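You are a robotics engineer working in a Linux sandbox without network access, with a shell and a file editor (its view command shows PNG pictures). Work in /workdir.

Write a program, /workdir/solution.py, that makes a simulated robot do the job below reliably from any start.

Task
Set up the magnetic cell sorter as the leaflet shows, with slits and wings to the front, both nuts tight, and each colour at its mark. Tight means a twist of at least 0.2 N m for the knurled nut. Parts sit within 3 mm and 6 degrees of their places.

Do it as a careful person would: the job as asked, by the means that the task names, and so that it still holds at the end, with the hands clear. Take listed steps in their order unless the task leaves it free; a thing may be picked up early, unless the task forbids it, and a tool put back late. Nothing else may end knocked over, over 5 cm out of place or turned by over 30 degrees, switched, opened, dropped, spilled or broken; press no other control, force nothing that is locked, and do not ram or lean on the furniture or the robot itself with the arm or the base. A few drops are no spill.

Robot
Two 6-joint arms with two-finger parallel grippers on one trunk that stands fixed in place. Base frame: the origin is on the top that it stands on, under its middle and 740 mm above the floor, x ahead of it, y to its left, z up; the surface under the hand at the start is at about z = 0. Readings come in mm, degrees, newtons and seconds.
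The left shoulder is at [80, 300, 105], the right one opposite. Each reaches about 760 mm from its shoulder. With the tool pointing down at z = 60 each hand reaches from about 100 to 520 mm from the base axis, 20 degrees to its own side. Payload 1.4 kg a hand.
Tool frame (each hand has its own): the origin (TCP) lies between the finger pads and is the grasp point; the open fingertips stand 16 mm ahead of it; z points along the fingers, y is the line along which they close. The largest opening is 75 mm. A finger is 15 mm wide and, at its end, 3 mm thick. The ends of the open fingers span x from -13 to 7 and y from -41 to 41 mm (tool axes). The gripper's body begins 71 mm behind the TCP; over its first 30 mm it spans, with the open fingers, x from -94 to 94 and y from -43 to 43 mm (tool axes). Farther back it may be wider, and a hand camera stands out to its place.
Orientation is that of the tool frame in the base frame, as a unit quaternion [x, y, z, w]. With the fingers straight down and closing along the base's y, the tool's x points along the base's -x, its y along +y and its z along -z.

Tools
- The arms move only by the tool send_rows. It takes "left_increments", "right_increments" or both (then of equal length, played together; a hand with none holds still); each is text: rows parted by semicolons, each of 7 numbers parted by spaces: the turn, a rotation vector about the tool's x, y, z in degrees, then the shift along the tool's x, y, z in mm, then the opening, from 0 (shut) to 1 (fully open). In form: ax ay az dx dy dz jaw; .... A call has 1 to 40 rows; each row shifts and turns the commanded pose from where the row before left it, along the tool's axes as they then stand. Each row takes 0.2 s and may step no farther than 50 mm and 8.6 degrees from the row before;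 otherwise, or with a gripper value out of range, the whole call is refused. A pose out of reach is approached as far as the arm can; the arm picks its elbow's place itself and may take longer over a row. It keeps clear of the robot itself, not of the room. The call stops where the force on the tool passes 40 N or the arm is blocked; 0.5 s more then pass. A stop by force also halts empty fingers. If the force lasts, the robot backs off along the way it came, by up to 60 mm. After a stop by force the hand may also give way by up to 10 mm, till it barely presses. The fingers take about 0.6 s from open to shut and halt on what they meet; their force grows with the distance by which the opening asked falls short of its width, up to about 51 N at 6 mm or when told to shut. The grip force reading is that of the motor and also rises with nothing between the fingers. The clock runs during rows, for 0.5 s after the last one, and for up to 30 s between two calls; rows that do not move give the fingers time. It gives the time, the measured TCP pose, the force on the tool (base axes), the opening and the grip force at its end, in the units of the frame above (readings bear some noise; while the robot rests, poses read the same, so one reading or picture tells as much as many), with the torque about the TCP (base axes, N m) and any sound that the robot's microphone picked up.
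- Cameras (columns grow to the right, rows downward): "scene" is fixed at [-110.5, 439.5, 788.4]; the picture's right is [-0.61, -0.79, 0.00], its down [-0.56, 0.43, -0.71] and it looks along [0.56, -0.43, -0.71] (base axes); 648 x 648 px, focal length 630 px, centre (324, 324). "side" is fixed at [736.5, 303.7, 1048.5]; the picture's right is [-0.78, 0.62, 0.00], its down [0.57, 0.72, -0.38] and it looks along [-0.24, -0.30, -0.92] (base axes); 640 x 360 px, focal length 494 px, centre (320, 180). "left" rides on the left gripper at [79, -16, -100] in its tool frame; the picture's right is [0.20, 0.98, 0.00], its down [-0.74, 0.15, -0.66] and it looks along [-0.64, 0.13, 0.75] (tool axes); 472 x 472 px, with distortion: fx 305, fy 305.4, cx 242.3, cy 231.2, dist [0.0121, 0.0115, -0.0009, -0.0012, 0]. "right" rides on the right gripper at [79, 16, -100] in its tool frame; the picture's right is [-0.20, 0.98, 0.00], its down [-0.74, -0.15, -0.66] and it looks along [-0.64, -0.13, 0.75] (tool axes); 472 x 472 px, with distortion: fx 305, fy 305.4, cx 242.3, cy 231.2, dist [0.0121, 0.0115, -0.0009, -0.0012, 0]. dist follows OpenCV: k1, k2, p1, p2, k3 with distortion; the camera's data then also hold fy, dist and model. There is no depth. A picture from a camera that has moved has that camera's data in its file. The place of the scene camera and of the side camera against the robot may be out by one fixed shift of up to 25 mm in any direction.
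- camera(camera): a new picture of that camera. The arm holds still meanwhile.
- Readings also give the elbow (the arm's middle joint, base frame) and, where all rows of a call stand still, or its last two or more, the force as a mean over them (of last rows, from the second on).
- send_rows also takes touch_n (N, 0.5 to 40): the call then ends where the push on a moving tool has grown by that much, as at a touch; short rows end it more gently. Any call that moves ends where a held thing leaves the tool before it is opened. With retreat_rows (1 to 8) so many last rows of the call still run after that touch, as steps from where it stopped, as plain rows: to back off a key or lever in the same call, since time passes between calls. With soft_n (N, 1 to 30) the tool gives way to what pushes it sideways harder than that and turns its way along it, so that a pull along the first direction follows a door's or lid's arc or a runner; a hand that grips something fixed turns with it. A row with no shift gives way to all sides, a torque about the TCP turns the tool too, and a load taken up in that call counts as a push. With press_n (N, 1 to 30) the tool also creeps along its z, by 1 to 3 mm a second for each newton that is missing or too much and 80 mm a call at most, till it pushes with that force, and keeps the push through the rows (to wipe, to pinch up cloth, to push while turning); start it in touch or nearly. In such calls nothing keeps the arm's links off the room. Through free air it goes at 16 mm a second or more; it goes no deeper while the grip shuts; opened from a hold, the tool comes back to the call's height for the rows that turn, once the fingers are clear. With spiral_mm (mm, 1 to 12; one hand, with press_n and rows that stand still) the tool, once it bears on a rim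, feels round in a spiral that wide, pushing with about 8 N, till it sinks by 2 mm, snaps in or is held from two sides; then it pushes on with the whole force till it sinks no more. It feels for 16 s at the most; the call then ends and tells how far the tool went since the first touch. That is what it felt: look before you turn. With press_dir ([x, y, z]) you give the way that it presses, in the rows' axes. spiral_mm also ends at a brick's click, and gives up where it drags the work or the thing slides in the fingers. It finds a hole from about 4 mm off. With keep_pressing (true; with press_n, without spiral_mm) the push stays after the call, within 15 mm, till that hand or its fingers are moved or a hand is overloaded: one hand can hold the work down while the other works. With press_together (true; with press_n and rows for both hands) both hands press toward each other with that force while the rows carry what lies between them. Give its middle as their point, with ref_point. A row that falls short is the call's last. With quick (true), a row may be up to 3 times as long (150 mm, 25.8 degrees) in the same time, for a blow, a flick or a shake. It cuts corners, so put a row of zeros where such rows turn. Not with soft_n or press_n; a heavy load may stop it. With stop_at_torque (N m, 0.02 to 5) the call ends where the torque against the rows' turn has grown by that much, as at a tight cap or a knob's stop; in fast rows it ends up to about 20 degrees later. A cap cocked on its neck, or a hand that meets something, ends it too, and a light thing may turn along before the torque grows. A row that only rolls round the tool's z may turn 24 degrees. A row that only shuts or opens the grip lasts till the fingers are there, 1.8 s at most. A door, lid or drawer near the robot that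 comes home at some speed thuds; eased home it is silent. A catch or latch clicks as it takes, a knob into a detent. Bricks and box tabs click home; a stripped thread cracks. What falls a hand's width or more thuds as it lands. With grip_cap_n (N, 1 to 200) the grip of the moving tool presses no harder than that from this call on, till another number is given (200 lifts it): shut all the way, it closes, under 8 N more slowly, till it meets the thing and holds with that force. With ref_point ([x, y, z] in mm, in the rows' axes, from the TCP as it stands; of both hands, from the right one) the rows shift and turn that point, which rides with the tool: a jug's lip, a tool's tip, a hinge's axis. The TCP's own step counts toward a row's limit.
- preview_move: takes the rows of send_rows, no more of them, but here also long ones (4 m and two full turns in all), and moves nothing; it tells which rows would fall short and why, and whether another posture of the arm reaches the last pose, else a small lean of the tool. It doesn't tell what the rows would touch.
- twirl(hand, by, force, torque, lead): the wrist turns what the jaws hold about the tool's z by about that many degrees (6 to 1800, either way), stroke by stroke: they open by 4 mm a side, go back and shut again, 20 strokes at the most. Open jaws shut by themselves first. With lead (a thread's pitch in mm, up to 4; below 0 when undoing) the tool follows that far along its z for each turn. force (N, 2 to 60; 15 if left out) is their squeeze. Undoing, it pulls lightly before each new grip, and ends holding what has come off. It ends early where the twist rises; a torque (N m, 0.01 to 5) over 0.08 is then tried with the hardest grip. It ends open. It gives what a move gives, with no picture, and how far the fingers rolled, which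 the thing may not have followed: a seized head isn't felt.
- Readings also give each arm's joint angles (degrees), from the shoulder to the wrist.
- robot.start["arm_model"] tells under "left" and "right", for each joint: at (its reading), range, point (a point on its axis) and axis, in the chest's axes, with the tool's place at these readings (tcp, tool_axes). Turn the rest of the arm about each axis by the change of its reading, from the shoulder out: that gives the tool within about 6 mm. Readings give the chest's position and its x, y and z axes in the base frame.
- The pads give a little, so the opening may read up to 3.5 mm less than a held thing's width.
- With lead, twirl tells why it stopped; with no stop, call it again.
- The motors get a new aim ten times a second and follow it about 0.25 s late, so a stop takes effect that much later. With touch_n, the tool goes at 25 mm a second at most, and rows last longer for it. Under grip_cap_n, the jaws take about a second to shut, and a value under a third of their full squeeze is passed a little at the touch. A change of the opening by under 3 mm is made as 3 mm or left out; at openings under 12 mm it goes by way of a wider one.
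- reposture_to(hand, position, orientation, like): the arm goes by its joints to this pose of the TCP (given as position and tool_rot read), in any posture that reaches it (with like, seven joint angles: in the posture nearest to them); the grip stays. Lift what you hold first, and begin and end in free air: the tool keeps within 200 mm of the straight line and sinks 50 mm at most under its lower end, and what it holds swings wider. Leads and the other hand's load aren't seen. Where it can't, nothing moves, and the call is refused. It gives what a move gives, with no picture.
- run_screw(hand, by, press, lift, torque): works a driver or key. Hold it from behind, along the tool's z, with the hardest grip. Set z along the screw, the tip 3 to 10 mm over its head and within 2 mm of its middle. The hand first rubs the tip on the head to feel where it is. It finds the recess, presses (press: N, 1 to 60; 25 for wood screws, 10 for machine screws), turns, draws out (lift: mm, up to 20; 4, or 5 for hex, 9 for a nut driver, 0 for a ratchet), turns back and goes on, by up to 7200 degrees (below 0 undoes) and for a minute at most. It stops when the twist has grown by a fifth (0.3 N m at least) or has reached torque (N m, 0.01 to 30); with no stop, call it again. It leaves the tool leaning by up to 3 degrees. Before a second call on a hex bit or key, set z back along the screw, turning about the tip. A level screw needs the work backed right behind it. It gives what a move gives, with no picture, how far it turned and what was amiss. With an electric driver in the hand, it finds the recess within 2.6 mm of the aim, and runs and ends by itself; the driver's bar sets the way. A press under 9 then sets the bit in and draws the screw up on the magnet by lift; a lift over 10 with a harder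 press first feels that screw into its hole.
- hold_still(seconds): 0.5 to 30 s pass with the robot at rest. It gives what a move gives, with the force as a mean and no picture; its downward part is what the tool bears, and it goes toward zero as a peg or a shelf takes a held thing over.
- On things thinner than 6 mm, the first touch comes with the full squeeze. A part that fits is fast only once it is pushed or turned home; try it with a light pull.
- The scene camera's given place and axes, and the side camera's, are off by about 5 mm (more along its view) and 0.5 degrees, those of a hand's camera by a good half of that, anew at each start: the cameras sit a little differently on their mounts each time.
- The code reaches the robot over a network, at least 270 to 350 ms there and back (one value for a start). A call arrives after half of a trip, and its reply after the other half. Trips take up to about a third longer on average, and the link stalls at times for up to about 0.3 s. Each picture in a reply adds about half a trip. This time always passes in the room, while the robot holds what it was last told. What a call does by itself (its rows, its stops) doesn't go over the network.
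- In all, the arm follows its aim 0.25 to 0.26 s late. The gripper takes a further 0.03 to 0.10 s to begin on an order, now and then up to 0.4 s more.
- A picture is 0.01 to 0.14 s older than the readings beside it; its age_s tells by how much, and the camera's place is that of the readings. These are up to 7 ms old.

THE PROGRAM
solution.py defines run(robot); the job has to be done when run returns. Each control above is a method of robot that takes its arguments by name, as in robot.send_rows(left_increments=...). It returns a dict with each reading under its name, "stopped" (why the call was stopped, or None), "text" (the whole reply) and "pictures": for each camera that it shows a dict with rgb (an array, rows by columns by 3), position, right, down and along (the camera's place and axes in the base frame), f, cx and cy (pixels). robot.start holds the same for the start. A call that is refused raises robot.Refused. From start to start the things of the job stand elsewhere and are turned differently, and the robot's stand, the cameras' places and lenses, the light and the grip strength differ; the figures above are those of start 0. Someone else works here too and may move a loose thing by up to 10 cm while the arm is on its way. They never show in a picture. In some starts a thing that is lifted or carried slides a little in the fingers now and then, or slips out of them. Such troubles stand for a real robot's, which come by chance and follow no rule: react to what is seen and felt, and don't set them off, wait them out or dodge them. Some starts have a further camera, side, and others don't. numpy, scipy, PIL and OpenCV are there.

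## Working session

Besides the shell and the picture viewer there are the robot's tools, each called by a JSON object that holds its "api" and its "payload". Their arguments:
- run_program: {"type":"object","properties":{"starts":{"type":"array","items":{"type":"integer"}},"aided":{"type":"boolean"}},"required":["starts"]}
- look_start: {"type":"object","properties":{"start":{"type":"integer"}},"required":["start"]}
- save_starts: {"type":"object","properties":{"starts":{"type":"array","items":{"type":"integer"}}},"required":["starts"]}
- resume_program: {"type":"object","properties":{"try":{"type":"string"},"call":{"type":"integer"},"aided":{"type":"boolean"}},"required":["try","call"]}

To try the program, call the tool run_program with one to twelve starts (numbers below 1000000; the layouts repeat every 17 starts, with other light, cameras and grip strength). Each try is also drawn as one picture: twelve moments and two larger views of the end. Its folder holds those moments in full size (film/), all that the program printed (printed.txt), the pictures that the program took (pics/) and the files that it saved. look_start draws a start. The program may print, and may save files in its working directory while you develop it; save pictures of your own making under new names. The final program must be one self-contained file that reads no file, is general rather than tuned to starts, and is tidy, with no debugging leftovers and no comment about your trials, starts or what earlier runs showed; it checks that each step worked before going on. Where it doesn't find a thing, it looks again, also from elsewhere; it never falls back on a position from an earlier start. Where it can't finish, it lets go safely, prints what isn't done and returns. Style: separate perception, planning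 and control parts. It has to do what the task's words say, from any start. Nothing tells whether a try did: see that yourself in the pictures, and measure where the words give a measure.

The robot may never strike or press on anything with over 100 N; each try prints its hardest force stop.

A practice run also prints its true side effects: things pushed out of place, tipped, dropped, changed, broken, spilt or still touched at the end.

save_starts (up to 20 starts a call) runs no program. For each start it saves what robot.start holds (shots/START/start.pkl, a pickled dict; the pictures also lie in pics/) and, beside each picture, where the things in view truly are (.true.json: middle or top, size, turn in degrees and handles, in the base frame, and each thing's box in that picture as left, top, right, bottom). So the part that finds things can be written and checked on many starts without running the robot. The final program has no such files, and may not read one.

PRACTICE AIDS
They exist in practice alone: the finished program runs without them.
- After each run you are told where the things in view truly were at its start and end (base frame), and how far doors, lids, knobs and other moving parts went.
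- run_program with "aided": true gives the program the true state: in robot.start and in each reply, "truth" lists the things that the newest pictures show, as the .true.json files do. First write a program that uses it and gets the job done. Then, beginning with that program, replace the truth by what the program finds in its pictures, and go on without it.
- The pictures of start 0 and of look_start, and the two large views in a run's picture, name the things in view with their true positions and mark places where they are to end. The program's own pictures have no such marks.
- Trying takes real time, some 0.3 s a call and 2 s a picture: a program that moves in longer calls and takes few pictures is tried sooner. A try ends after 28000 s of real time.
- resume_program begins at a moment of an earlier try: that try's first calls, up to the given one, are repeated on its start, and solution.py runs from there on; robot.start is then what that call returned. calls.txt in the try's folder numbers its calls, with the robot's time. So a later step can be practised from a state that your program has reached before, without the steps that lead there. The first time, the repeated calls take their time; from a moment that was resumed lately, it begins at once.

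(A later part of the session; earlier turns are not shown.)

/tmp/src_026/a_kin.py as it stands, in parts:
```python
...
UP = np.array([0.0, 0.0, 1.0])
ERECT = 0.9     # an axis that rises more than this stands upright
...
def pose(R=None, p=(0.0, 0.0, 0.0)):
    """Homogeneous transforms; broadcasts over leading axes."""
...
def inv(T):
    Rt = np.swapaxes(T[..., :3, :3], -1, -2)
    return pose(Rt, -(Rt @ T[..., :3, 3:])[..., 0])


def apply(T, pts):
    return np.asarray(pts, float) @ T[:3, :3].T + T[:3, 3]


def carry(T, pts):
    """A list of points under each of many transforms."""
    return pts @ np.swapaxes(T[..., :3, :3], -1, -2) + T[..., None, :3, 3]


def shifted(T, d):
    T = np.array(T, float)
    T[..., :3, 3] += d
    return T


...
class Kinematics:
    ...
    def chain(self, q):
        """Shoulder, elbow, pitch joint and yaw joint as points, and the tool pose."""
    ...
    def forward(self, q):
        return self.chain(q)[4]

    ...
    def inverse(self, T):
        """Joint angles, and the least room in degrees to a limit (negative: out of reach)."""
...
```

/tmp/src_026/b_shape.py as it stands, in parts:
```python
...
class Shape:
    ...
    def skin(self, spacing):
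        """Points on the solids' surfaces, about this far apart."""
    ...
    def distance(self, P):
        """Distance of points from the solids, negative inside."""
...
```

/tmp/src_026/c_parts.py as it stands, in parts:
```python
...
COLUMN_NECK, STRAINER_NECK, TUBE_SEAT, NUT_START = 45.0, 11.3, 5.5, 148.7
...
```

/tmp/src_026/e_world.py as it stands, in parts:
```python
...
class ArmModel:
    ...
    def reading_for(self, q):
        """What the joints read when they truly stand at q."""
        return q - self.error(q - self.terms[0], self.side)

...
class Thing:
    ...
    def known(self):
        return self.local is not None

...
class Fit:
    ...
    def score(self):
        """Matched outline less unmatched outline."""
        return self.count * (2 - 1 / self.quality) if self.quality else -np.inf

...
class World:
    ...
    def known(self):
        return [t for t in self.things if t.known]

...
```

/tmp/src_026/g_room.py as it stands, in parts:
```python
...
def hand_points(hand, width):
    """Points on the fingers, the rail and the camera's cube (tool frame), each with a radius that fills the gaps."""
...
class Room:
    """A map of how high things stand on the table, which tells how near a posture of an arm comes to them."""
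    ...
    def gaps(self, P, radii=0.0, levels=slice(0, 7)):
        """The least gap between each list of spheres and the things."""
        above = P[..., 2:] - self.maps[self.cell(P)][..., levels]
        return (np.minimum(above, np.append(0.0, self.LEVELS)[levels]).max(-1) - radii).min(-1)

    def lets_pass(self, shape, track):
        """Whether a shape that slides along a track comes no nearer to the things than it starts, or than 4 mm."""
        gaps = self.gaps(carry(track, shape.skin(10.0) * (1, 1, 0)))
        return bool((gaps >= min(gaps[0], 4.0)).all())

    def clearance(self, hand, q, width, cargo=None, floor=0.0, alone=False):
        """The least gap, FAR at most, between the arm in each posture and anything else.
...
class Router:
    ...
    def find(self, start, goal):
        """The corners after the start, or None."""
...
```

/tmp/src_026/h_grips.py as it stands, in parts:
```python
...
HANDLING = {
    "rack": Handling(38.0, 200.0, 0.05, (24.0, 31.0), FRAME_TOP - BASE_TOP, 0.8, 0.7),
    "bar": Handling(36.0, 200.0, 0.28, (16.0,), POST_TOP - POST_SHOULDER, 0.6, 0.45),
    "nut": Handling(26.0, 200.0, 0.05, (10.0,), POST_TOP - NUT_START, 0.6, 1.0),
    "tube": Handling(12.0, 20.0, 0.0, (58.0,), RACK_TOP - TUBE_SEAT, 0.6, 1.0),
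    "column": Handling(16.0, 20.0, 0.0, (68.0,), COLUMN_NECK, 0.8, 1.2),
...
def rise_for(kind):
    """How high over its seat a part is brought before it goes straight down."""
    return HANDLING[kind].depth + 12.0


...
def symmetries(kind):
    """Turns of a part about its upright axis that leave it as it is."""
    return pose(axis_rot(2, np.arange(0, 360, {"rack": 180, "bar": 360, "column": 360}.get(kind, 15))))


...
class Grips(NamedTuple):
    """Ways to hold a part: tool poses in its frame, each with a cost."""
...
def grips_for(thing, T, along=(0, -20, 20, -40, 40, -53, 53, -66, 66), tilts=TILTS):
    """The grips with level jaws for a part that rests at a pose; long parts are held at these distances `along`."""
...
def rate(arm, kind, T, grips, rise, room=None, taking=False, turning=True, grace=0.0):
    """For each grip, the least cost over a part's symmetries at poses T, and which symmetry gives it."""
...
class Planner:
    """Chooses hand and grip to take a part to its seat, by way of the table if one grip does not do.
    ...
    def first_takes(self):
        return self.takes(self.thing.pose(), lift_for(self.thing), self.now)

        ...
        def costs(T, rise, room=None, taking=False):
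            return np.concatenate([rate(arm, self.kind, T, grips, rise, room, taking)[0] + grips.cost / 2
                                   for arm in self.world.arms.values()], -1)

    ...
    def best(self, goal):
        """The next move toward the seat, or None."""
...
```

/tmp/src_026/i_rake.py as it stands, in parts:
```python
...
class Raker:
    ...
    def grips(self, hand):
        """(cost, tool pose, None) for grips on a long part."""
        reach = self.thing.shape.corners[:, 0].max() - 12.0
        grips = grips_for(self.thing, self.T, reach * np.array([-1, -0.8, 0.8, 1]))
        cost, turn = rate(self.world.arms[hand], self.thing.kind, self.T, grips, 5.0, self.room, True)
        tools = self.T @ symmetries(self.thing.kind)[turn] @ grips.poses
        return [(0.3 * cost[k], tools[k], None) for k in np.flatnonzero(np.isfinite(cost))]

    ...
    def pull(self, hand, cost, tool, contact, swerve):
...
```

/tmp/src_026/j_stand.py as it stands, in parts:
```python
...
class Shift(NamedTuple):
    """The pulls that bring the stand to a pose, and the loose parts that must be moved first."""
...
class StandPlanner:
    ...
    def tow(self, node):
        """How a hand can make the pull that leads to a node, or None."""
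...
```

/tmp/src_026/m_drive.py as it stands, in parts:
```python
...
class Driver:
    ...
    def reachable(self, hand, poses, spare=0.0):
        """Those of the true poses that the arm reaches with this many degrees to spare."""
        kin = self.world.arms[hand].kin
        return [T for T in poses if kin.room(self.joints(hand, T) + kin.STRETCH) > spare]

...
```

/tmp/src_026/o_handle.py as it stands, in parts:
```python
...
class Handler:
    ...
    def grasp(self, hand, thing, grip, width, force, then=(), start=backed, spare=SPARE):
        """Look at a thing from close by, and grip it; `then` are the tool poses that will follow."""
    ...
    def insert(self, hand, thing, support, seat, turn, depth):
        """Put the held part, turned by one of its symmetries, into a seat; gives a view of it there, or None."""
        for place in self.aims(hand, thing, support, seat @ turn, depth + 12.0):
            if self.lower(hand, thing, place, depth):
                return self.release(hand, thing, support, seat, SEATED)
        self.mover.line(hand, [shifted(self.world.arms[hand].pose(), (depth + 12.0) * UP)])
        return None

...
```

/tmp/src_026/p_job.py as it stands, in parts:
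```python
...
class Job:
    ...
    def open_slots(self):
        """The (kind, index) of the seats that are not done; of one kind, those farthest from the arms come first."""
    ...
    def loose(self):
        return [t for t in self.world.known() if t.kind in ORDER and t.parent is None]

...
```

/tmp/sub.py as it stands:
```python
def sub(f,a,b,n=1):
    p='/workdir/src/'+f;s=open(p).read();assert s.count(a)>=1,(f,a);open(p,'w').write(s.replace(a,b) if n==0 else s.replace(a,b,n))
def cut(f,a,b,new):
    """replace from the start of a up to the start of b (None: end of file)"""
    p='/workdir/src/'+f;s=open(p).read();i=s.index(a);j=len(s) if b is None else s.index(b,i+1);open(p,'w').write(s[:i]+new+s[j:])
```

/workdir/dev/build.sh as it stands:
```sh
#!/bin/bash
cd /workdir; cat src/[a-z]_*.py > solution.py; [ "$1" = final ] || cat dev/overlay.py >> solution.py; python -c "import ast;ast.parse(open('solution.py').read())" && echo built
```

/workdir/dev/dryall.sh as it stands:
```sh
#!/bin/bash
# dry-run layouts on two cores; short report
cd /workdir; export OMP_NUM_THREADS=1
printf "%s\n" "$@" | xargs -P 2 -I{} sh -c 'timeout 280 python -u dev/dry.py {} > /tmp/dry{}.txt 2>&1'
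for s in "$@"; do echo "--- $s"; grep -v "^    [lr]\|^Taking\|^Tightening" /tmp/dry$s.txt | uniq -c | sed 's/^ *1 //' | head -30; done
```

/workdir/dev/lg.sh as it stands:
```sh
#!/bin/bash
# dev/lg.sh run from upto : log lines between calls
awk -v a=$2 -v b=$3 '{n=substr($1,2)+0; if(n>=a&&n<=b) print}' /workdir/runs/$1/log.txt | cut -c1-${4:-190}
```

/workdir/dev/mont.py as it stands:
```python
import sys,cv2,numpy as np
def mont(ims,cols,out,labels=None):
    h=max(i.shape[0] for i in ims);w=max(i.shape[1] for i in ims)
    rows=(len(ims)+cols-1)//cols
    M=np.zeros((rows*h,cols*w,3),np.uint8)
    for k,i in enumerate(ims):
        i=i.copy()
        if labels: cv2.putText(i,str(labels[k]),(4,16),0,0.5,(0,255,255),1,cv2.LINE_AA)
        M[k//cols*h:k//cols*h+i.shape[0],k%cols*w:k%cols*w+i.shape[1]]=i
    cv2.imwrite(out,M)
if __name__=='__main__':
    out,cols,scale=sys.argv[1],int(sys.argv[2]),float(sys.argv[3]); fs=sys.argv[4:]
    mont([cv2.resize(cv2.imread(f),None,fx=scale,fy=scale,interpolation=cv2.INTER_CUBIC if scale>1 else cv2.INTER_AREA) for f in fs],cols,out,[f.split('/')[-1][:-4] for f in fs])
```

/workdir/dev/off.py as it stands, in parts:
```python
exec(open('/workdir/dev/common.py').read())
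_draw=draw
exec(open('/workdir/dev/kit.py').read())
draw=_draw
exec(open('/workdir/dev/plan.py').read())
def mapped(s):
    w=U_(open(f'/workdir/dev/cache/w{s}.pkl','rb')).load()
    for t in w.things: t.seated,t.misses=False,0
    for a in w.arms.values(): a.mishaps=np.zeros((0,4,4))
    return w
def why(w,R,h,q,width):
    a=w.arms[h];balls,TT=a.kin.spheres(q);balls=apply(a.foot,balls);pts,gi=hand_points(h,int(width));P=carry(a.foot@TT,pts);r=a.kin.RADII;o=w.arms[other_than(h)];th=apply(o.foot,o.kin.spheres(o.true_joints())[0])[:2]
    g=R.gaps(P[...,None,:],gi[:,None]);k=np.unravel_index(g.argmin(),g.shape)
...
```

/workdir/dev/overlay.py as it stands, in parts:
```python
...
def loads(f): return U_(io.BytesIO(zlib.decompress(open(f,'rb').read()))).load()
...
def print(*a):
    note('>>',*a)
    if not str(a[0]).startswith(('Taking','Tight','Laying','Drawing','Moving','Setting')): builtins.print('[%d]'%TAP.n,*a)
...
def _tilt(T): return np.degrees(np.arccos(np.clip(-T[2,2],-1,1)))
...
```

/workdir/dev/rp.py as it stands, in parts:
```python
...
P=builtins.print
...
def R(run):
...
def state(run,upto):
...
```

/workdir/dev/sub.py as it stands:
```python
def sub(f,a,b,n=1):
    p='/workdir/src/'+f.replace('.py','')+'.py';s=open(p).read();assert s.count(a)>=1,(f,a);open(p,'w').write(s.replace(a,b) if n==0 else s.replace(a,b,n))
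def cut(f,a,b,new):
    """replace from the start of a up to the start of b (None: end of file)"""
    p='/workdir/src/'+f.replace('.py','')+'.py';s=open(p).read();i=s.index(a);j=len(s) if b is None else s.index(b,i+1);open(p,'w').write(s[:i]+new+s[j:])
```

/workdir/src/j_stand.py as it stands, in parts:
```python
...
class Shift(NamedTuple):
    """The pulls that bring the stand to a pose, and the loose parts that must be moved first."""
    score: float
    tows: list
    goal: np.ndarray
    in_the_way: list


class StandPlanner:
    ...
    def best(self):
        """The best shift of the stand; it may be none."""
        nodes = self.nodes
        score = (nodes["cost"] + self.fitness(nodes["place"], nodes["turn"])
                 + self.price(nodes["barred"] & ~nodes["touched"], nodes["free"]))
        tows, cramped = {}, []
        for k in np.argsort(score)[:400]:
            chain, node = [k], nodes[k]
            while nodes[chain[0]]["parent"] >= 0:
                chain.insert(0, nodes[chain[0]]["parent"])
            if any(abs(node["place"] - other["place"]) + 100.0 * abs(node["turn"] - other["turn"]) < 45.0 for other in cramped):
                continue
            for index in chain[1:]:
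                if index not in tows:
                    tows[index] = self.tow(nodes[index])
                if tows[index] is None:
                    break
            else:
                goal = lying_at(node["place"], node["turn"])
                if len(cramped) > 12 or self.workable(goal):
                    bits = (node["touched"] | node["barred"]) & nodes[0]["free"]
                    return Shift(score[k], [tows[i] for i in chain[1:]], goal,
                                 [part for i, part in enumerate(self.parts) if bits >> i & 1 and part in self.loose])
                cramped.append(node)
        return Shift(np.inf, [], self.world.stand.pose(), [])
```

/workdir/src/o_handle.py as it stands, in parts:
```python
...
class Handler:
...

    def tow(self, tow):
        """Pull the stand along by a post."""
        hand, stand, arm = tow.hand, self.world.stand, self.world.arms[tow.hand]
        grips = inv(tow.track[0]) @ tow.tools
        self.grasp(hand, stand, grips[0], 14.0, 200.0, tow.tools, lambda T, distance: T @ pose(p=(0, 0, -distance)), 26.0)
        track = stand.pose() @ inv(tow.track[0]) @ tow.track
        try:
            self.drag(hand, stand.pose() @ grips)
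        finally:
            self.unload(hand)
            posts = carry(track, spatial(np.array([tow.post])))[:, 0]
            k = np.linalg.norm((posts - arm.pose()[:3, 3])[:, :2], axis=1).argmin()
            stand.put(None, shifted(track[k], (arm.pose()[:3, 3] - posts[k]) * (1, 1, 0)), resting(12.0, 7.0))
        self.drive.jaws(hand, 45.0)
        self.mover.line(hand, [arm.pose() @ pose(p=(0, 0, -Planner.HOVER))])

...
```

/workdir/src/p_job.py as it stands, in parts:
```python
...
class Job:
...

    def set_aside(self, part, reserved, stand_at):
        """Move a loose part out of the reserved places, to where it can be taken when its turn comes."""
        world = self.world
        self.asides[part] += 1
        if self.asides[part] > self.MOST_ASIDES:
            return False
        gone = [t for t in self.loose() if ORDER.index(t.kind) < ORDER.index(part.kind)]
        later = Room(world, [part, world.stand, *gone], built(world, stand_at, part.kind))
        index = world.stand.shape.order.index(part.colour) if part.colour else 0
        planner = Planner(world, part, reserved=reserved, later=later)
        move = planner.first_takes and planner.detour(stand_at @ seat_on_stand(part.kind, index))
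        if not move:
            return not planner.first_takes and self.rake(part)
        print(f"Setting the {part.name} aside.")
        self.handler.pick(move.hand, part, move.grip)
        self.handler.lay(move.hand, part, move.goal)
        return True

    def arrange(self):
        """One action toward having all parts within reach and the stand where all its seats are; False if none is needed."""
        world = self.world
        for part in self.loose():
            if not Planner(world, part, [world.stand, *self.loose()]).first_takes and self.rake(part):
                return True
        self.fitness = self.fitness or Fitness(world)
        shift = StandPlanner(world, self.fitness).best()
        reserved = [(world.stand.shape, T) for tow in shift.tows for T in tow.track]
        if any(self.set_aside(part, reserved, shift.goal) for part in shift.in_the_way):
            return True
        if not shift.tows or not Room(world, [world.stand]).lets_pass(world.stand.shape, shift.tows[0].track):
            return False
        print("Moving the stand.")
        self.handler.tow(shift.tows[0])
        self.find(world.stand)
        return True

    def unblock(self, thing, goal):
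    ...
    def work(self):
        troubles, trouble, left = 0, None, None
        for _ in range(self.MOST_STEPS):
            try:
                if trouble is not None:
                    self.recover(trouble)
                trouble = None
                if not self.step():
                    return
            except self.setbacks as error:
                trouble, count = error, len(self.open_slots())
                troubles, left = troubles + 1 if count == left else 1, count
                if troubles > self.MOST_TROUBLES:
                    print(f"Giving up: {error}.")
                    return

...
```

```bash
cd /workdir && cat > /tmp/e.py <<'EOF'
import sys;sys.path.insert(0,'dev')
from sub import sub,cut
sub('g_room','''        if cargo is not None:
            points, girth = np.vstack([points, cargo]), np.append(girth, np.full(len(cargo), 2.0))
        points = carry(arm.foot @ T, points)
        limb = balls[..., arm.kin.LIMB, :]
        gap = np.minimum(self.gaps(points, girth), self.gaps(limb, radii[arm.kin.LIMB], slice(5, None)))
''','''        gap = self.from_feet(arm, q, points[girth == 0]) if T[..., 0, 3].min(initial=np.inf) < 190.0 else np.inf
        if cargo is not None:
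            points, girth = np.vstack([points, cargo]), np.append(girth, np.full(len(cargo), 2.0))
        points = carry(arm.foot @ T, points)
        limb = balls[..., arm.kin.LIMB, :]
        gap = np.minimum(gap, np.minimum(self.gaps(points, girth), self.gaps(limb, radii[arm.kin.LIMB], slice(5, None))))
''')
sub('g_room','''    @staticmethod
    def between(''','''    @staticmethod
    def from_feet(arm, q, fingers):
        """How far the fingers are outside the zone round the arms' feet that the robot, by its readings, forbids."""
        usual = np.reshape(q, (-1, 6)).mean(0)
        x, y, z = np.moveaxis(carry(arm.kin.forward(q + arm.reading_for(usual) - usual), fingers), -1, 0)
        beside = np.maximum(np.abs(np.abs(y) - 300.0) - 65.0, 0.0)
        return np.sqrt((x - 62.0) ** 2 + beside ** 2 + (z - 30.0) ** 2).min(-1) - 51.0

    @staticmethod
    def between(''')
sub('h_grips','''FINGER_END = np.array([(5.8, 0, 15.3), (-7.5, 0, 15.3)])
''','''NECK_GRIP, NECK_WIDTH = 2.0, 10.2       # where the head of a lying strainer cannot be reached, its neck is taken
FINGER_END = np.array([(5.8, 0, 15.3), (-7.5, 0, 15.3), (6.0, 0, -5.0), (-25.0, 0, -5.0)])
''')
sub('h_grips','''def backed(T, distance):''','''def by_neck(kind, grips):
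    return (kind == "strainer") & (grips[..., 2, 3] < STRAINER_NECK - 2.0)


def width_at(kind, grip):
    """How wide a part is between the fingers of a grip."""
    return NECK_WIDTH if by_neck(kind, grip) else HANDLING[kind].width


def backed(T, distance):''')
sub('h_grips','''        headings = np.degrees(np.arctan2(axis[1], axis[0])) + np.array([0.0, 180.0])
''','''        headings = np.degrees(np.arctan2(axis[1], axis[0])) + np.array([0.0, 180.0])
        points += [(0, 0, NECK_GRIP)] * (thing.kind == "strainer")
''')
sub('h_grips','''    return Grips(tools[clear], (cost + 0.05 * np.abs(local[:, 2] - handling.heights[0]))[clear])''',
'''    neck = by_neck(thing.kind, tools)
    clear &= ~neck | (carry(tools, FINGER_END)[..., 2].max(1) < STRAINER_NECK)
    return Grips(tools[clear], (cost + 0.05 * np.abs(local[:, 2] - handling.heights[0]) + 5.0 * neck)[clear])''')
sub('h_grips','''    level = np.nonzero((np.abs(upward[..., 0]) < 0.2) & (upward[..., 1] < 0.0))
''','''    hindered = by_neck(kind, turned) & (T[..., 2, 2, None, None] > ERECT)
    level = np.nonzero((np.abs(upward[..., 0]) < 0.2) & (upward[..., 1] < 0.0) & ~hindered)
''')
sub('o_handle','''        self.grasp(hand, thing, grip, handling.width, handling.force, [shifted(thing.pose() @ grip, lift * UP)])''',
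'''        self.grasp(hand, thing, grip, width_at(thing.kind, grip), handling.force, [shifted(thing.pose() @ grip, lift * UP)])''')
sub('n_move','''self.world.arms[hand].width < 0.5 * HANDLING[thing.kind].width''','''self.world.arms[hand].width < 0.5 * width_at(thing.kind, inv(thing.local))''')
sub('o_handle','''if drive.reachable(hand, [shifted(pull.tools[0], share * moved)])]''','''if drive.reachable(hand, [shifted(pull.tools[0], share * moved)], 1.5)]''')
EOF
python /tmp/e.py; cat > /tmp/a.py <<'EOF'
exec(open('/workdir/dev/rp.py').read())
n,job=state('026_start34',744);w=job.world
t=next(t for t in w.known() if t.name=='yellow strainer')
s,seat=job.seat(('strainer',3));goal=s.pose()@seat
t0=time.time();pl=Planner(w,t)
for h,(g,turn) in pl.first_takes.items():
    for G,c in zip(g.poses,g.cost): P(h,G[:3,3],'%.1f'%c,'tilt %.0f'%_tilt(t.pose()@G))
m=pl.best(goal);P(time.time()-t0,m)
EOF
OMP_NUM_THREADS=1 python /tmp/a.py
```

```text
right [-8.84 -0.02  0.24] 8.8 tilt 10
0.832230806350708 Move(cost=np.float64(17.974951170567387), hand='right', grip=array([[-0.2 ,  0.  ,  0.98, -8.84],
       [-0.  , -1.  ,  0.  , -0.02],
       [ 0.98, -0.  ,  0.2 ,  0.24],
       [ 0.  ,  0.  ,  0.  ,  1.  ]]), goal=array([[   0.01,   -0.94,   -0.35,  234.88],
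       [  -0.02,   -0.35,    0.94, -273.12],
       [  -1.  ,   -0.  ,   -0.02,   10.04],
       [   0.  ,    0.  ,    0.  ,    1.  ]]), final=False, support=None)
```

```bash
cd /workdir && cat > /tmp/e.py <<'EOF'
import sys;sys.path.insert(0,'dev')
from sub import sub,cut
sub('h_grips','''    return (kind == "strainer") & (grips[..., 2, 3] < STRAINER_NECK - 2.0)
''','''    """Whether grips take a strainer by its neck."""
    return (kind == "strainer") & (grips[..., 2, 3] + 10.0 * grips[..., 2, 2] < NECK_GRIP + 4.0)
''')
EOF
python /tmp/e.py; OMP_NUM_THREADS=1 python /tmp/a.py | head -2; dev/lg.sh 026_start44 10 135 170 | grep -v "look\|unsettled\|shut"
```

```text
right [-8.84 -0.02  0.24] 8.8 tilt 10
0.7245371341705322 Move(cost=np.float64(17.985097990335966), hand='right', grip=array([[-0.2 ,  0.  ,  0.98, -8.84],
[32 62s] survey: unknown [] stand err(-7 -3 0) yaw 0 rack err(-7 -1 -0) yaw 0 bar err(-7 -1 -0) yaw 0 lying []
[32 62s] >> Drawing the nut nearer.
[32 62s]  rake right nut tip tilt 52 (725 -82) 0 -> (685 -82) 0
[37 95s] STOP stopped in row 10 (right hand): the force on the tool passed its limit at 40 N (the readings are from after the stop); the commanded pose is now the measure
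[37 95s] >> Trouble: stopped in row 10 (right hand): the force on the tool passed its limit at 40 N (the readings are from after the stop); the commanded pose is now the 
[47 110s]  locate nut True (720 -81 -0) yaw 0 up 1.00 err(-7 -2 -0)
[47 110s] >> Drawing the nut nearer.
[47 110s]  rake right nut tip tilt 59 (720 -81) 0 -> (661 -69) 0
[56 126s]   scraped (721 -80) 0 err(29 0 -0) F (0 0 -0)
[64 138s]  locate nut True (691 -82 -0) yaw 0 up 1.00 err(-0 -2 -0)
[64 138s] >> Setting the rack aside.
[64 138s]  grasp right rack (464 -14 18) tilt 20 grip (-2 -0 29) q (37 44 68 53 101 33)
[73 161s]  lay rack (380 -290) yaw 0
[81 173s] >> Moving the stand.
[81 173s]  tow left (98+10.4j) (715 106) 112 -> (663 62) 155
[81 173s]  grasp left stand (715 106 77) tilt 58 grip (98 10 62) q (6 43 78 3 75 -10)
[91 198s]   drag miss (3.7 7.3 1.6 -2.0 0.6 -8.1) F (-17 11 0)
[101 218s]  locate stand True (653 52 0) yaw 155 up 1.00 err(-6 -1 0) yaw -0
[101 218s] >> Moving the stand.
[101 218s]  tow right (98+10.4j) (653 52) 155 -> (548 40) 175
[101 218s]  grasp right stand (653 52 77) tilt 58 grip (98 10 62) q (38 44 78 2 90 0)
[111 241s]   drag miss (-2.2 8.8 -3.0 -0.4 2.5 10.6) F (11 -7 -1)
[121 259s]  locate stand True (554 7 0) yaw 165 up 1.00 err(-5 -1 0) yaw -0
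[121 259s] >> Taking the rack.
[121 259s]  grasp right rack (381 -288 18) tilt 44 grip (17 -0 35) q (3 -10 144 3 92 2)
```

```bash
cd /workdir && grep -n "\.score" src/*.py dev/dry*.py; cat > /tmp/e.py <<'EOF'
import sys;sys.path.insert(0,'dev')
from sub import sub,cut
sub('j_stand','''    """The pulls that bring the stand to a pose, and the loose parts that must be moved first."""
    score: float
''','''    """The pulls that bring the stand to a pose, and the loose parts that must be moved first."""
    needed: bool
''')
sub('j_stand','''                    return Shift(score[k], [tows[i] for i in chain[1:]], goal,''','''                    return Shift(not 0.0 <= score[0] - score[k] < 20.0, [tows[i] for i in chain[1:]], goal,''')
sub('j_stand','''Shift(np.inf, [], self.world.stand.pose(), [])''','''Shift(False, [], self.world.stand.pose(), [])''')
sub('p_job','''        if not shift.tows or not Room(world, [world.stand]).lets_pass(world.stand.shape, shift.tows[0].track):
            return False
        print("Moving the stand.")
        self.handler.tow(shift.tows[0])
        self.find(world.stand)
        return True
''','''        if not shift.tows or not (shift.needed or Room(world, [world.stand]).lets_pass(world.stand.shape, shift.tows[0].track)):
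            return False
        self.tow(shift.tows[0])
        return True
''')
sub('p_job','''    def set_aside(self,''','''    def tow(self, tow):
        """Move the stand, and look for it and for the parts that it may have pushed."""
        print("Moving the stand.")
        stand = self.world.stand
        self.handler.tow(tow)
        self.find(stand)
        swerve = (stand.pose() - tow.track[-1])[:3, 3] * np.linspace(0, 1, len(tow.track))[:, None]
        track = inv(np.array([*shifted(tow.track, swerve), stand.pose()]))
        for part in self.loose():
            if stand.shape.distance(carry(track, apply(part.pose(), part.shape.skin(10.0)))).min() < 3.0:
                self.find(part)

    def set_aside(self,''')
sub('p_job','''                troubles, left = troubles + 1 if count == left else 1, count
''','''                troubles, left = troubles + 1 if count == left else 1, count
                if count and troubles % 4 == 0:
                    self.put_off[self.open_slots()[0]] += 1
''')
EOF
python /tmp/e.py; sed -n '/def recognise/,/def seek/p;/def seek/,$p' src/f_find.py | head -120
```

```text
src/f_find.py:66:            if fit.quality > 0.62 and fit.count > 30 and (best is None or fit.score() > best.score()):
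src/f_find.py:361:            found += [(fit.score(), view.T @ fit.A, fit.shape)] if fit else []
    def recognise(self, thing, views, guesses):
        """Whether a thing shows where it is believed to be or, if it is lost, at one of these (support, pose) pairs."""
        if thing.known:
            return self.votes(thing, views) > 0
        for support, local in guesses:
            thing.put(support, local, SEATED if support else resting(2.0, 2.0))
            if self.votes(thing, views) > 0:
                return True
        thing.parent = thing.local = None
        return False

    def find_large(self, thing, views):
        found = []
        for view in views:
            self.world.recall(view)
            fit = self.large(view, thing, view.screens)
            found += [(fit.score(), view.T @ fit.A, fit.shape)] if fit else []
        if found:
            _, T, thing.shape = max(found, key=lambda r: r[0])
            thing.put(None, levelled(T), resting(4, 2))

    def find_holder(self, holder, views):
        """Find a holder that has been pushed; it is taken to have turned by less than a right angle."""
        before, middle = holder.local, holder.shape.ball()[0]
        guesses = [T for T in self.slab_guesses(holder, views, 8) if np.linalg.norm(T[:3, 3] - before[:3, 3]) < 130.0]
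        guesses = [T if T[:3, 0] @ before[:3, 0] > 0 else T @ flat_pose(0, 2 * middle[1], 180) for T in guesses]
        self.find_fixture(holder, guesses, views, resting(3, 2))

    def seek(self, thing, views):
    def seek(self, thing, views):
        """Search the views for a thing; gives whether it was found. If not, the belief stays as it was."""
        world, parent, local = self.world, thing.parent, thing.local
        before = thing.pose() if thing.known else None
        self.settle(views)
        if thing.kind in ("stand", "rack", "bar"):
            self.find_large(thing, views)
        elif before is None and thing.kind not in ("strainer", "nut"):
            self.find_rest(views)
        elif thing.kind in self.MIDDLE:
            self.find_small([thing], views, tumbled=True)
        elif thing.kind.endswith("holder"):
            self.find_holder(thing, views)
        if thing.known and thing.local is not local:
            for view in views:
                world.observe(view, [thing])
            if self.votes(thing, views) > 0:
                if parent is not None and np.abs(thing.pose()[:3, 2:] - before[:3, 2:]).max() < 3.0:
                    thing.put(parent, local, SEATED)
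                thing.seated, thing.misses = thing.seated and thing.parent is not None, 0
                return True
        if local is None:
            thing.local = None
        else:
            thing.put(parent, local, SEATED if parent else resting(1.0, 0.5))
        return False
```

```bash
cd /workdir && time dev/dryall.sh 0 1 2 3 4 5 6 7 8 9 10 13 2>&1 | tail -20; grep -h "yellow strainer" /tmp/dry0.txt | cut -c1-160 | head
```

```text
== layout 9 robot time 957 cpu 19
--- 10
Drawing the nut nearer.
   !! room -3.7
   !! room -0.7
Setting the rack aside.
      3 Moving the stand.
Laying the bar down for another grip.
   stroke left 136.0 tilt 40
   stroke right 136.0 tilt 40
Laying the orange strainer down for another grip.
The sorter is set up.
== layout 10 robot time 1091 cpu 31
--- 13
Laying the rack down for another grip.
Laying the bar down for another grip.
   stroke right 136.0 tilt 47
   stroke right 124.0 tilt 30
The sorter is set up.
== layout 13 robot time 919 cpu 17
real	3m17.769s
user	6m7.183s
sys	0m11.265s
```

```bash
cd /workdir && for i in 0 1 2 3 4 5 6 7 8 9 10 13; do echo "$i: $(grep -c Trouble /tmp/dry$i.txt) $(grep -h 'sorter is\|Not done' /tmp/dry$i.txt) $(grep -c '!!' /tmp/dry$i.txt)"; done; grep -n -A3 "strainer" /tmp/dry0.txt | cut -c1-140 | head -40
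```

```text
0: 13 Not done: strainer 4. 1
1: 0 The sorter is set up. 0
2: 0 The sorter is set up. 0
3: 0 The sorter is set up. 0
4: 0 The sorter is set up. 2
5: 0 The sorter is set up. 1
6: 0 The sorter is set up. 3
7: 0 The sorter is set up. 5
8: 0 The sorter is set up. 0
9: 0 The sorter is set up. 0
10: 0 The sorter is set up. 2
13: 0 The sorter is set up. 0
36:Trouble: no strainer can be brought to its seat.
37:Taking the blue strainer.
38-    right [344. -89.] tilt 40
39:Trouble: no strainer can be brought to its seat.
40:Taking the orange strainer.
41-    left [ 452. -106.] tilt 35
42:Trouble: no strainer can be brought to its seat.
43:Taking the green strainer.
44-    left [272. 233.] tilt 25
45:Trouble: no strainer can be brought to its seat.
46-   !! room -4.6
47:Trouble: no strainer can be brought to its seat.
48:Trouble: no strainer can be brought to its seat.
49:Trouble: no strainer can be brought to its seat.
50:Trouble: no strainer can be brought to its seat.
51:Trouble: no strainer can be brought to its seat.
52:Trouble: no strainer can be brought to its seat.
53:Trouble: no strainer can be brought to its seat.
54:Trouble: no strainer can be brought to its seat.
55:Trouble: no strainer can be brought to its seat.
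56:Giving up: no strainer can be brought to its seat.
57:Not done: strainer 4.
58-== layout 0 robot time 1109 cpu 84
```

```bash
cd /workdir && cat dev/dryall.sh; sed -n 1,30p dev/dry.py | cut -c1-200; ls runs/020_start0/st*.pkl runs/024_start17/st*.pkl | sort -V | sed -n '1,3p;$p'; ls runs/024_start17/st*.pkl | sort -V | head -3
```

```text
#!/bin/bash
# dry-run layouts on two cores; short report
cd /workdir; export OMP_NUM_THREADS=1
printf "%s\n" "$@" | xargs -P 2 -I{} sh -c 'timeout 280 python -u dev/dry.py {} > /tmp/dry{}.txt 2>&1'
for s in "$@"; do echo "--- $s"; grep -v "^    [lr]\|^Taking\|^Tightening" /tmp/dry$s.txt | uniq -c | sed 's/^ *1 //' | head -30; done
"""kinematic dry run of the job logic on mapped layouts: python dev/dry.py 0 1 2"""
exec(open('/workdir/dev/off.py').read())
class FakeRobot:
    class Refused(Exception): pass
class FakeDriver(Driver):
    def __init__(s,w):
        s.world,s.robot=w,FakeRobot();s.lost={h:False for h in HANDS};s.opening={h:75. for h in HANDS};s.force={};s.sag={h:np.zeros(6) for h in HANDS}
        s.reply={h+'_torque':(0,0,.6) for h in HANDS};s.aim={h:np.eye(4) for h in HANDS};s.time=0;s.minroom=99
    def follow(s,h,corners,pace=42,**k):
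        a=s.world.arms[h];C=np.vstack([a.true_joints(),corners]);s.time+=1.2+.2*np.linalg.norm(np.diff(a.kin.forward(C)[:,:3,3],axis=0),axis=1).sum()/pace
        r=a.kin.room(C[1:]).min()
        if r<0: print('   !! room %.1f'%r)
        a.q=a.reading_for(C[-1]);a.q=a.q+C[-1]-a.true_joints()
        if not s.world.held_by(h) and s.opening[h]>0: a.width=s.opening[h]
    def learn_sag(s,h): pass
    def allows(s,h,p): return True
    def settle(s,*a,**k): s.time+=3;return True
    def relax(s,h): s.time+=1
    def jaws(s,h,o,f=None): s.opening[h]=o;s.world.arms[h].width=o;s.time+=2;return o
def fake_look(s,cam):
    v=type('V',(),{})();v.verdict={t:True for t in s.world.things};v.T=s.world.cameras[cam].camera()[0];s.drive.time+=.5;return v
def fake_shut(s,h,width,force): s.drive.opening[h]=0;s.world.arms[h].width=width
def fake_locate(s,t,near=None,guesses=()): n=len(next(s.tour(t.middle())));return True
_swing=Tightener.swing
def fake_swing(s,h,place,grip,a,b,pace=42):
    _swing(s,h,place,grip,a,b,pace);n=s.handler.touched
    if n.parent is s.world.stand and b<a: n.local=shifted(n.local,-UP*(a-b)/360*1.25)
_tight=Tightener.tighten
def fake_tighten(s,n,seat):
    b=best_stroke(s.world,n);print('   stroke',b[0],b[2]-b[3],'tilt %.0f'%np.degrees(np.arccos(-b[1][2,2])));_tight(s,n,seat)
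runs/020_start0/st32.pkl
runs/020_start0/st43.pkl
runs/020_start0/st57.pkl
runs/024_start17/st819.pkl
runs/024_start17/st0.pkl
runs/024_start17/st34.pkl
runs/024_start17/st62.pkl
```

```bash
cd /workdir && cat dev/off.py | cut -c1-200; sed -n 31,60p dev/dry.py | cut -c1-220
```

```text
exec(open('/workdir/dev/common.py').read())
_draw=draw
exec(open('/workdir/dev/kit.py').read())
draw=_draw
exec(open('/workdir/dev/plan.py').read())
def mapped(s):
    w=U_(open(f'/workdir/dev/cache/w{s}.pkl','rb')).load()
    for t in w.things: t.seated,t.misses=False,0
    for a in w.arms.values(): a.mishaps=np.zeros((0,4,4))
    return w
def why(w,R,h,q,width):
    a=w.arms[h];balls,TT=a.kin.spheres(q);balls=apply(a.foot,balls);pts,gi=hand_points(h,int(width));P=carry(a.foot@TT,pts);r=a.kin.RADII;o=w.arms[other_than(h)];th=apply(o.foot,o.kin.spheres(o.true_j
    g=R.gaps(P[...,None,:],gi[:,None]);k=np.unravel_index(g.argmin(),g.shape)
    return 'hand %.1f at %s/%s limb %.1f floor %.1f other %.1f own %.1f fence %.1f'%(g.min(),pts[k[-1]].round(),P[k].round(),R.gaps(balls[...,2:17,:],r[2:17],slice(5,None)).min(),P[...,2].min(),R.betw
_pick=Handler.pick
def fake_pick(s,h,t,g):
    T=t.pose()@g;print('   ',h,t.middle()[:2].round(),'tilt %.0f'%np.degrees(np.arccos(np.clip(-T[2,2],-1,1))));_pick(s,h,t,g)
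Scout.look,Handler.shut,Scout.locate,Tightener.swing,Tightener.tighten,Handler.pick=fake_look,fake_shut,fake_locate,fake_swing,fake_tighten,fake_pick
_lower=Handler.lower
def fake_lower(s,h,t,p,d):
    _lower(s,h,t,p,d);s.mover.line(h,[p@inv(t.local)]);return True
Handler.lower=fake_lower
_travel=Mover.travel
def fake_travel(s,h,q):
    ok=_travel(s,h,q)
    if not ok:
        w=s.world;R=Room(w);a=w.arms[h];wd=max(a.width,s.drive.opening[h]);c=s.cargo(h)
        print('   no way',h,a.true_joints().round(),q.round(),'other',w.arms[other_than(h)].q.round(),'gaps %.1f %.1f'%(R.clearance(h,a.true_joints(),wd,c),R.clearance(h,q,wd,c)),'\n     from',why(w,R,h,a.true_joints(),w
        cv2.imwrite('/tmp/noway.png',plan_img(w))
    return ok
Mover.travel=fake_travel
def dry(s,w=None):
    w=w or mapped(s)
    for t in w.things: t.origin=None
    for a in w.arms.values(): a.width=75.
    job=Job.__new__(Job);W,D=World,Driver
    globals().update(World=lambda st:w,Driver=type('D',(),dict(__new__=lambda c,r,w:FakeDriver(w),SLOW=12.,CREEP=4.,FAST=42.)))
    job.__init__(type('R',(),dict(start=None,Refused=FakeRobot.Refused))());globals().update(World=W,Driver=D)
    job.surveyed=True;job.setbacks=(Trouble,)
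    ims=[plan_img(w)];t0=time.time();_f=job.fetch
    def fetch(slot):
        if len(ims)==1: ims.append(plan_img(w))
        _f(slot)
    job.fetch=fetch;globals()['JOB']=job;job.work();job.finish();print('== layout',s,'robot time %.0f'%job.drive.time,'cpu %.0f'%(time.time()-t0));return ims
```

```bash
cd /workdir && cat > /tmp/a.py <<'EOF'
exec(open('/workdir/dev/off.py').read())
w0=mapped(0)
exec(open('/workdir/dev/rp.py').read())
W=[w0]+[loads(f).world for f in ('/workdir/runs/024_start17/st34.pkl','/workdir/runs/026_start34/st743.pkl')]
for w in W:
    t=next(t for t in w.known() if t.name=='yellow strainer');T=t.pose();P('---',T[:3,3],T[:3,2]);R=Room(w,[t]);sp=next(t for t in w.known() if t.name=='spare holder');P(apply(sp.pose(),sp.shape.corners).min(0),apply(sp.pose(),sp.shape.corners).max(0))
    g=grips_for(t,T,tilts=np.arange(-40,46,5.));neck=by_neck('strainer',g.poses)
    for h,arm in w.arms.items():
        for G,nk in zip(g.poses,neck):
          for S in symmetries('strainer')[[0]]:
            tool=T@S@G;q,sl=arm.kin.inverse(inv(arm.foot)@np.stack([tool,backed(tool,55.),shifted(tool,(0,0,30))]))
            if sl.min()>-3:
                pts,gi=hand_points(h,37)
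                P(h,'neck' if nk else 'head','tilt %.0f'%_tilt(tool),'slack',sl,q[0].round(),'feet %.1f'%R.from_feet(arm,q[0],pts[gi==0]),'clear',R.clearance(h,q,37,floor=6.,alone=True))
EOF
OMP_NUM_THREADS=1 python /tmp/a.py 2>&1 | tail -60
```

```text
right head tilt 45 slack [ 9.69  1.17 16.48] [133. -55. 162.  64. 134.  78.] feet -16.1 clear [-60.92 -38.65 -61.66]
right neck tilt 40 slack [13.78  1.01  7.32] [ 66.  26. 119.  74.  81.  10.] feet 1.6 clear [-66.36 -20.75 -36.37]
right neck tilt 35 slack [16.72  3.78  9.96] [ 66.  21. 122.  71.  81.  11.] feet 1.4 clear [-49.41  -3.   -19.42]
right neck tilt 30 slack [19.61  6.49 12.57] [ 67.  16. 125.  68.  82.  13.] feet 1.6 clear [-33.15   2.57  -3.16]
right neck tilt 25 slack [22.44  9.13 15.14] [ 68.  11. 128.  66.  83.  14.] feet 2.1 clear [-17.73   9.     2.26]
right neck tilt 20 slack [25.19 11.68 17.66] [ 69.   5. 131.  63.  84.  15.] feet 2.9 clear [-3.27 17.    1.9 ]
right neck tilt 15 slack [27.84 14.12 20.11] [ 70.   0. 134.  60.  85.  17.] feet 3.9 clear [ 1.29 17.    1.84]
right neck tilt 10 slack [30.37 16.43 22.47] [ 71.  -5. 137.  58.  86.  18.] feet 5.3 clear [ 3.8  15.14  2.1 ]
right neck tilt 5 slack [31.83 18.58 24.72] [ 72. -11. 140.  55.  88.  20.] feet 4.5 clear [ 0.86 12.94  2.68]
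right neck tilt 0 slack [28.83 20.56 26.84] [ 74. -16. 143.  53.  89.  22.] feet 3.7 clear [-4.62 10.79  3.59]
right neck tilt 5 slack [26.06 22.03 28.49] [ 76. -22. 146.  51.  91.  24.] feet 2.6 clear [ -8.36 -13.33  -6.75]
right neck tilt 10 slack [23.33 23.23 29.37] [ 78. -28. 149.  50.  94.  26.] feet 1.5 clear [-20.95 -36.14 -29.01]
right neck tilt 15 slack [20.69 24.09 26.97] [ 81. -34. 151.  49.  96.  28.] feet 0.5 clear [-43.6  -56.74 -49.69]
--- [  83.96 -162.58   10.04] [-0.64 -0.77 -0.02]
[  91.3  -147.71    0.04] [ 268.19 -103.21   16.06]
left head tilt 10 slack [21.13  8.26 14.  ] [ 90.  51.  54.  67.  83. -39.] feet -24.0 clear [-438.22  -29.77 -426.09]
left head tilt 15 slack [28.94 17.64 22.38] [ 89.  46.  64.  59.  80. -40.] feet -21.2 clear [-41.34 -20.95 -37.39]
left head tilt 20 slack [36.19 25.55 29.9 ] [ 88.  42.  71.  52.  76. -40.] feet -18.2 clear [-34.22 -12.11 -30.04]
left head tilt 25 slack [43.16 32.8  37.01] [ 86.  38.  79.  45.  72. -40.] feet -16.1 clear [-26.8   -6.   -22.67]
left head tilt 30 slack [48.68 39.73 43.93] [ 85.  35.  85.  38.  69. -40.] feet -14.0 clear [-19.19   5.44 -15.34]
left head tilt 35 slack [44.87 44.12 44.84] [ 83.  32.  91.  31.  65. -40.] feet -11.8 clear [-11.76   6.    -8.11]
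left head tilt 40 slack [40.99 40.   40.96] [ 82.  30.  97.  24.  61. -40.] feet -9.5 clear [-9.51 18.   -5.89]
left head tilt 45 slack [37.08 35.79 37.05] [ 81.  28. 102.  17.  57. -39.] feet -8.1 clear [-8.11 17.   -5.8 ]
left neck tilt 40 slack [40.15 39.13 40.12] [ 80.  28. 100.  24.  60. -41.] feet 6.5 clear [-3.   20.    9.06]
left neck tilt 45 slack [36.11 34.79 36.08] [ 79.  26. 105.  17.  56. -41.] feet 7.8 clear [-5.   16.13 -0.53]
right head tilt 30 slack [ 7.23  4.44 13.35] [159. -40. 165.  65. 118. -69.] feet -29.2 clear [-61.06 -80.17 -72.18]
right head tilt 25 slack [ 8.32  6.16 13.9 ] [149. -46. 164.  66. 114. -80.] feet -30.1 clear [-58.75 -75.42 -72.46]
right head tilt 20 slack [ 9.64  7.22 14.4 ] [139. -50. 162.  66. 109. -92.] feet -31.0 clear [-61.2  -70.09 -71.48]
right head tilt 15 slack [11.15  8.3  14.46] [ 128.  -51.  161.   66.  104. -103.] feet -31.9 clear [-65.52 -64.36 -69.17]
right head tilt 10 slack [4.26 7.14 3.96] [ 117.  -49.  159.   66.   98. -114.] feet -32.8 clear [-79.2  -76.37 -81.03]
right head tilt 40 slack [15.52  2.48  8.78] [ 66.  23. 124.  72.  79.  12.] feet -11.9 clear [-16.35   7.62  -7.21]
right head tilt 35 slack [18.19  4.95 11.14] [ 67.  18. 126.  70.  80.  13.] feet -12.2 clear [-11.94  17.28  -8.75]
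right head tilt 30 slack [20.78  7.35 13.45] [ 67.  13. 129.  67.  81.  14.] feet -12.3 clear [-12.    14.28 -10.1 ]
right head tilt 25 slack [23.28  9.66 15.7 ] [ 68.   8. 132.  65.  82.  16.] feet -12.0 clear [-11.74  11.33 -11.24]
right head tilt 20 slack [25.66 11.86 17.87] [ 69.   2. 135.  62.  83.  17.] feet -11.4 clear [-11.16   8.46 -12.12]
right head tilt 15 slack [27.91 13.92 19.95] [ 70.  -3. 137.  60.  84.  19.] feet -10.5 clear [-10.27   5.68 -12.7 ]
right head tilt 10 slack [30.   15.84 21.91] [ 72.  -9. 140.  58.  86.  21.] feet -10.5 clear [-10.25   3.01 -12.96]
right head tilt 5 slack [29.03 17.58 23.73] [ 74. -14. 143.  56.  87.  23.] feet -11.6 clear [-11.43   0.49 -12.87]
right head tilt 0 slack [26.32 19.12 25.4 ] [ 76. -20. 146.  54.  89.  25.] feet -12.4 clear [-12.29  -5.41 -12.4 ]
right head tilt 5 slack [23.88 20.13 26.56] [ 78. -26. 148.  53.  91.  28.] feet -13.6 clear [-14.   -28.49 -22.88]
right head tilt 10 slack [21.53 20.84 27.48] [ 81. -32. 150.  53.  94.  30.] feet -14.9 clear [-37.02 -49.43 -43.74]
right head tilt 15 slack [19.28 21.16 25.72] [ 85. -37. 153.  52.  98.  34.] feet -16.0 clear [-57.45 -66.94 -62.06]
right head tilt 20 slack [17.18 20.96 23.8 ] [ 90. -43. 155.  52. 102.  38.] feet -17.0 clear [-74.25 -82.24 -76.83]
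right head tilt 25 slack [15.26 20.03 22.  ] [ 96. -48. 157.  53. 107.  42.] feet -17.6 clear [-90.73 -93.89 -91.72]
right head tilt 30 slack [13.54 18.02 20.36] [103. -52. 158.  54. 112.  48.] feet -17.8 clear [-100.65  -95.28 -100.59]
right head tilt 35 slack [12.08 14.43 18.93] [111. -55. 160.  56. 119.  56.] feet -17.7 clear [-100.85  -81.49 -100.47]
right head tilt 40 slack [10.92  9.   17.74] [122. -56. 161.  59. 127.  66.] feet -17.1 clear [-88.25 -50.57 -88.4 ]
right head tilt 45 slack [10.04  2.42 16.77] [133. -53. 162.  63. 134.  79.] feet -16.2 clear [-61.58 -38.19 -63.21]
right neck tilt 40 slack [13.83  1.06  7.38] [ 65.  26. 119.  74.  80.  11.] feet 4.5 clear [-22.61   7.62  -1.  ]
right neck tilt 35 slack [16.78  3.84 10.02] [ 66.  21. 122.  71.  81.  12.] feet 4.0 clear [-10.16  18.     3.  ]
right neck tilt 30 slack [19.68  6.55 12.64] [ 66.  16. 125.  68.  81.  13.] feet 3.8 clear [-7.15 20.    5.02]
right neck tilt 25 slack [22.52  9.2  15.22] [ 67.  11. 128.  65.  82.  15.] feet 3.8 clear [-4.23 20.    4.53]
right neck tilt 20 slack [25.27 11.75 17.74] [ 68.   6. 131.  63.  83.  16.] feet 4.2 clear [-1.42 20.    3.84]
right neck tilt 15 slack [27.92 14.19 20.19] [ 69.   0. 134.  60.  84.  18.] feet 4.9 clear [ 1.25 19.39  3.43]
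right neck tilt 10 slack [30.45 16.51 22.55] [ 70.  -5. 137.  58.  86.  19.] feet 5.8 clear [ 3.76 16.73  3.32]
right neck tilt 5 slack [31.96 18.66 24.8 ] [ 72. -10. 140.  55.  87.  21.] feet 5.0 clear [ 3.99 14.24  3.53]
right neck tilt 0 slack [28.97 20.64 26.92] [ 73. -16. 143.  53.  89.  23.] feet 4.1 clear [-1.26 11.21  4.07]
right neck tilt 5 slack [26.22 22.11 28.57] [ 75. -21. 146.  51.  91.  25.] feet 2.9 clear [ -4.81 -12.75  -6.12]
right neck tilt 10 slack [23.52 23.31 29.54] [ 78. -27. 148.  50.  94.  27.] feet 1.5 clear [-20.01 -35.36 -28.19]
right neck tilt 15 slack [20.9  24.17 27.16] [ 81. -33. 151.  49.  97.  30.] feet 0.3 clear [-42.35 -55.72 -48.62]
```

```bash
cd /workdir && cat > /tmp/e.py <<'EOF'
import sys;sys.path.insert(0,'dev')
from sub import sub,cut
sub('h_grips','''    `reserved` are (shape, pose) pairs where nothing may be laid down; `later` is the room when the seat is due.
''','''    `reserved` are (shape, pose) pairs where nothing may be laid down; `later` is the room when the seat is due;
    `grace` is how many mm and degrees of the usual margins may be given up.
''')
sub('h_grips','''reserved=(), later=None):
        self.world, self.thing, self.kind = world, thing, thing.kind
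''','''reserved=(), later=None, grace=0.0):
        self.world, self.thing, self.kind, self.grace = world, thing, thing.kind, grace
''')
sub('h_grips','''rate(arm, self.kind, T, grips, lift, room, True)
            some, keep''','''rate(arm, self.kind, T, grips, lift, room, True, grace=self.grace)
            some, keep''')
sub('h_grips','''rate(self.world.arms[hand], self.kind, goal, grips, rise, room)''','''rate(self.world.arms[hand], self.kind, goal, grips, rise, room, grace=self.grace * final)''')
sub('h_grips','''        def costs(T, rise, room=None, taking=False):
            return np.concatenate([rate(arm, self.kind, T, grips, rise, room, taking)[0] + grips.cost / 2''','''        def costs(T, rise, room=None, taking=False, grace=0.0):
            return np.concatenate([rate(arm, self.kind, T, grips, rise, room, taking, grace=grace)[0] + grips.cost / 2''')
sub('h_grips','''costs(goal, rise_for(self.kind), self.later)''','''costs(goal, rise_for(self.kind), self.later, grace=self.grace)''')
sub('p_job','''(Planner(self.world, part).best(goal), part)''','''(Planner(self.world, part, grace=min(self.put_off[slot], 3.0)).best(goal), part)''')
EOF
python /tmp/e.py; dev/dryall.sh 0 | tail -22
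```

```text
--- 0
Drawing the rack nearer.
Drawing the nut nearer.
Moving the stand.
Laying the bar down for another grip.
   stroke right 136.0 tilt 47
Laying the nut down for another grip.
   stroke left 136.0 tilt 40
      4 Trouble: no strainer can be brought to its seat.
   !! room -4.6
Laying the yellow strainer down for another grip.
The sorter is set up.
== layout 0 robot time 1093 cpu 53
```

```bash
cd /workdir && dev/build.sh && rm -rf /tmp/src_029 && cp -r src /tmp/src_029 && df -h /workdir | tail -1
```

```text
built
/dev/vda        252G   10G   72G  13% /
```

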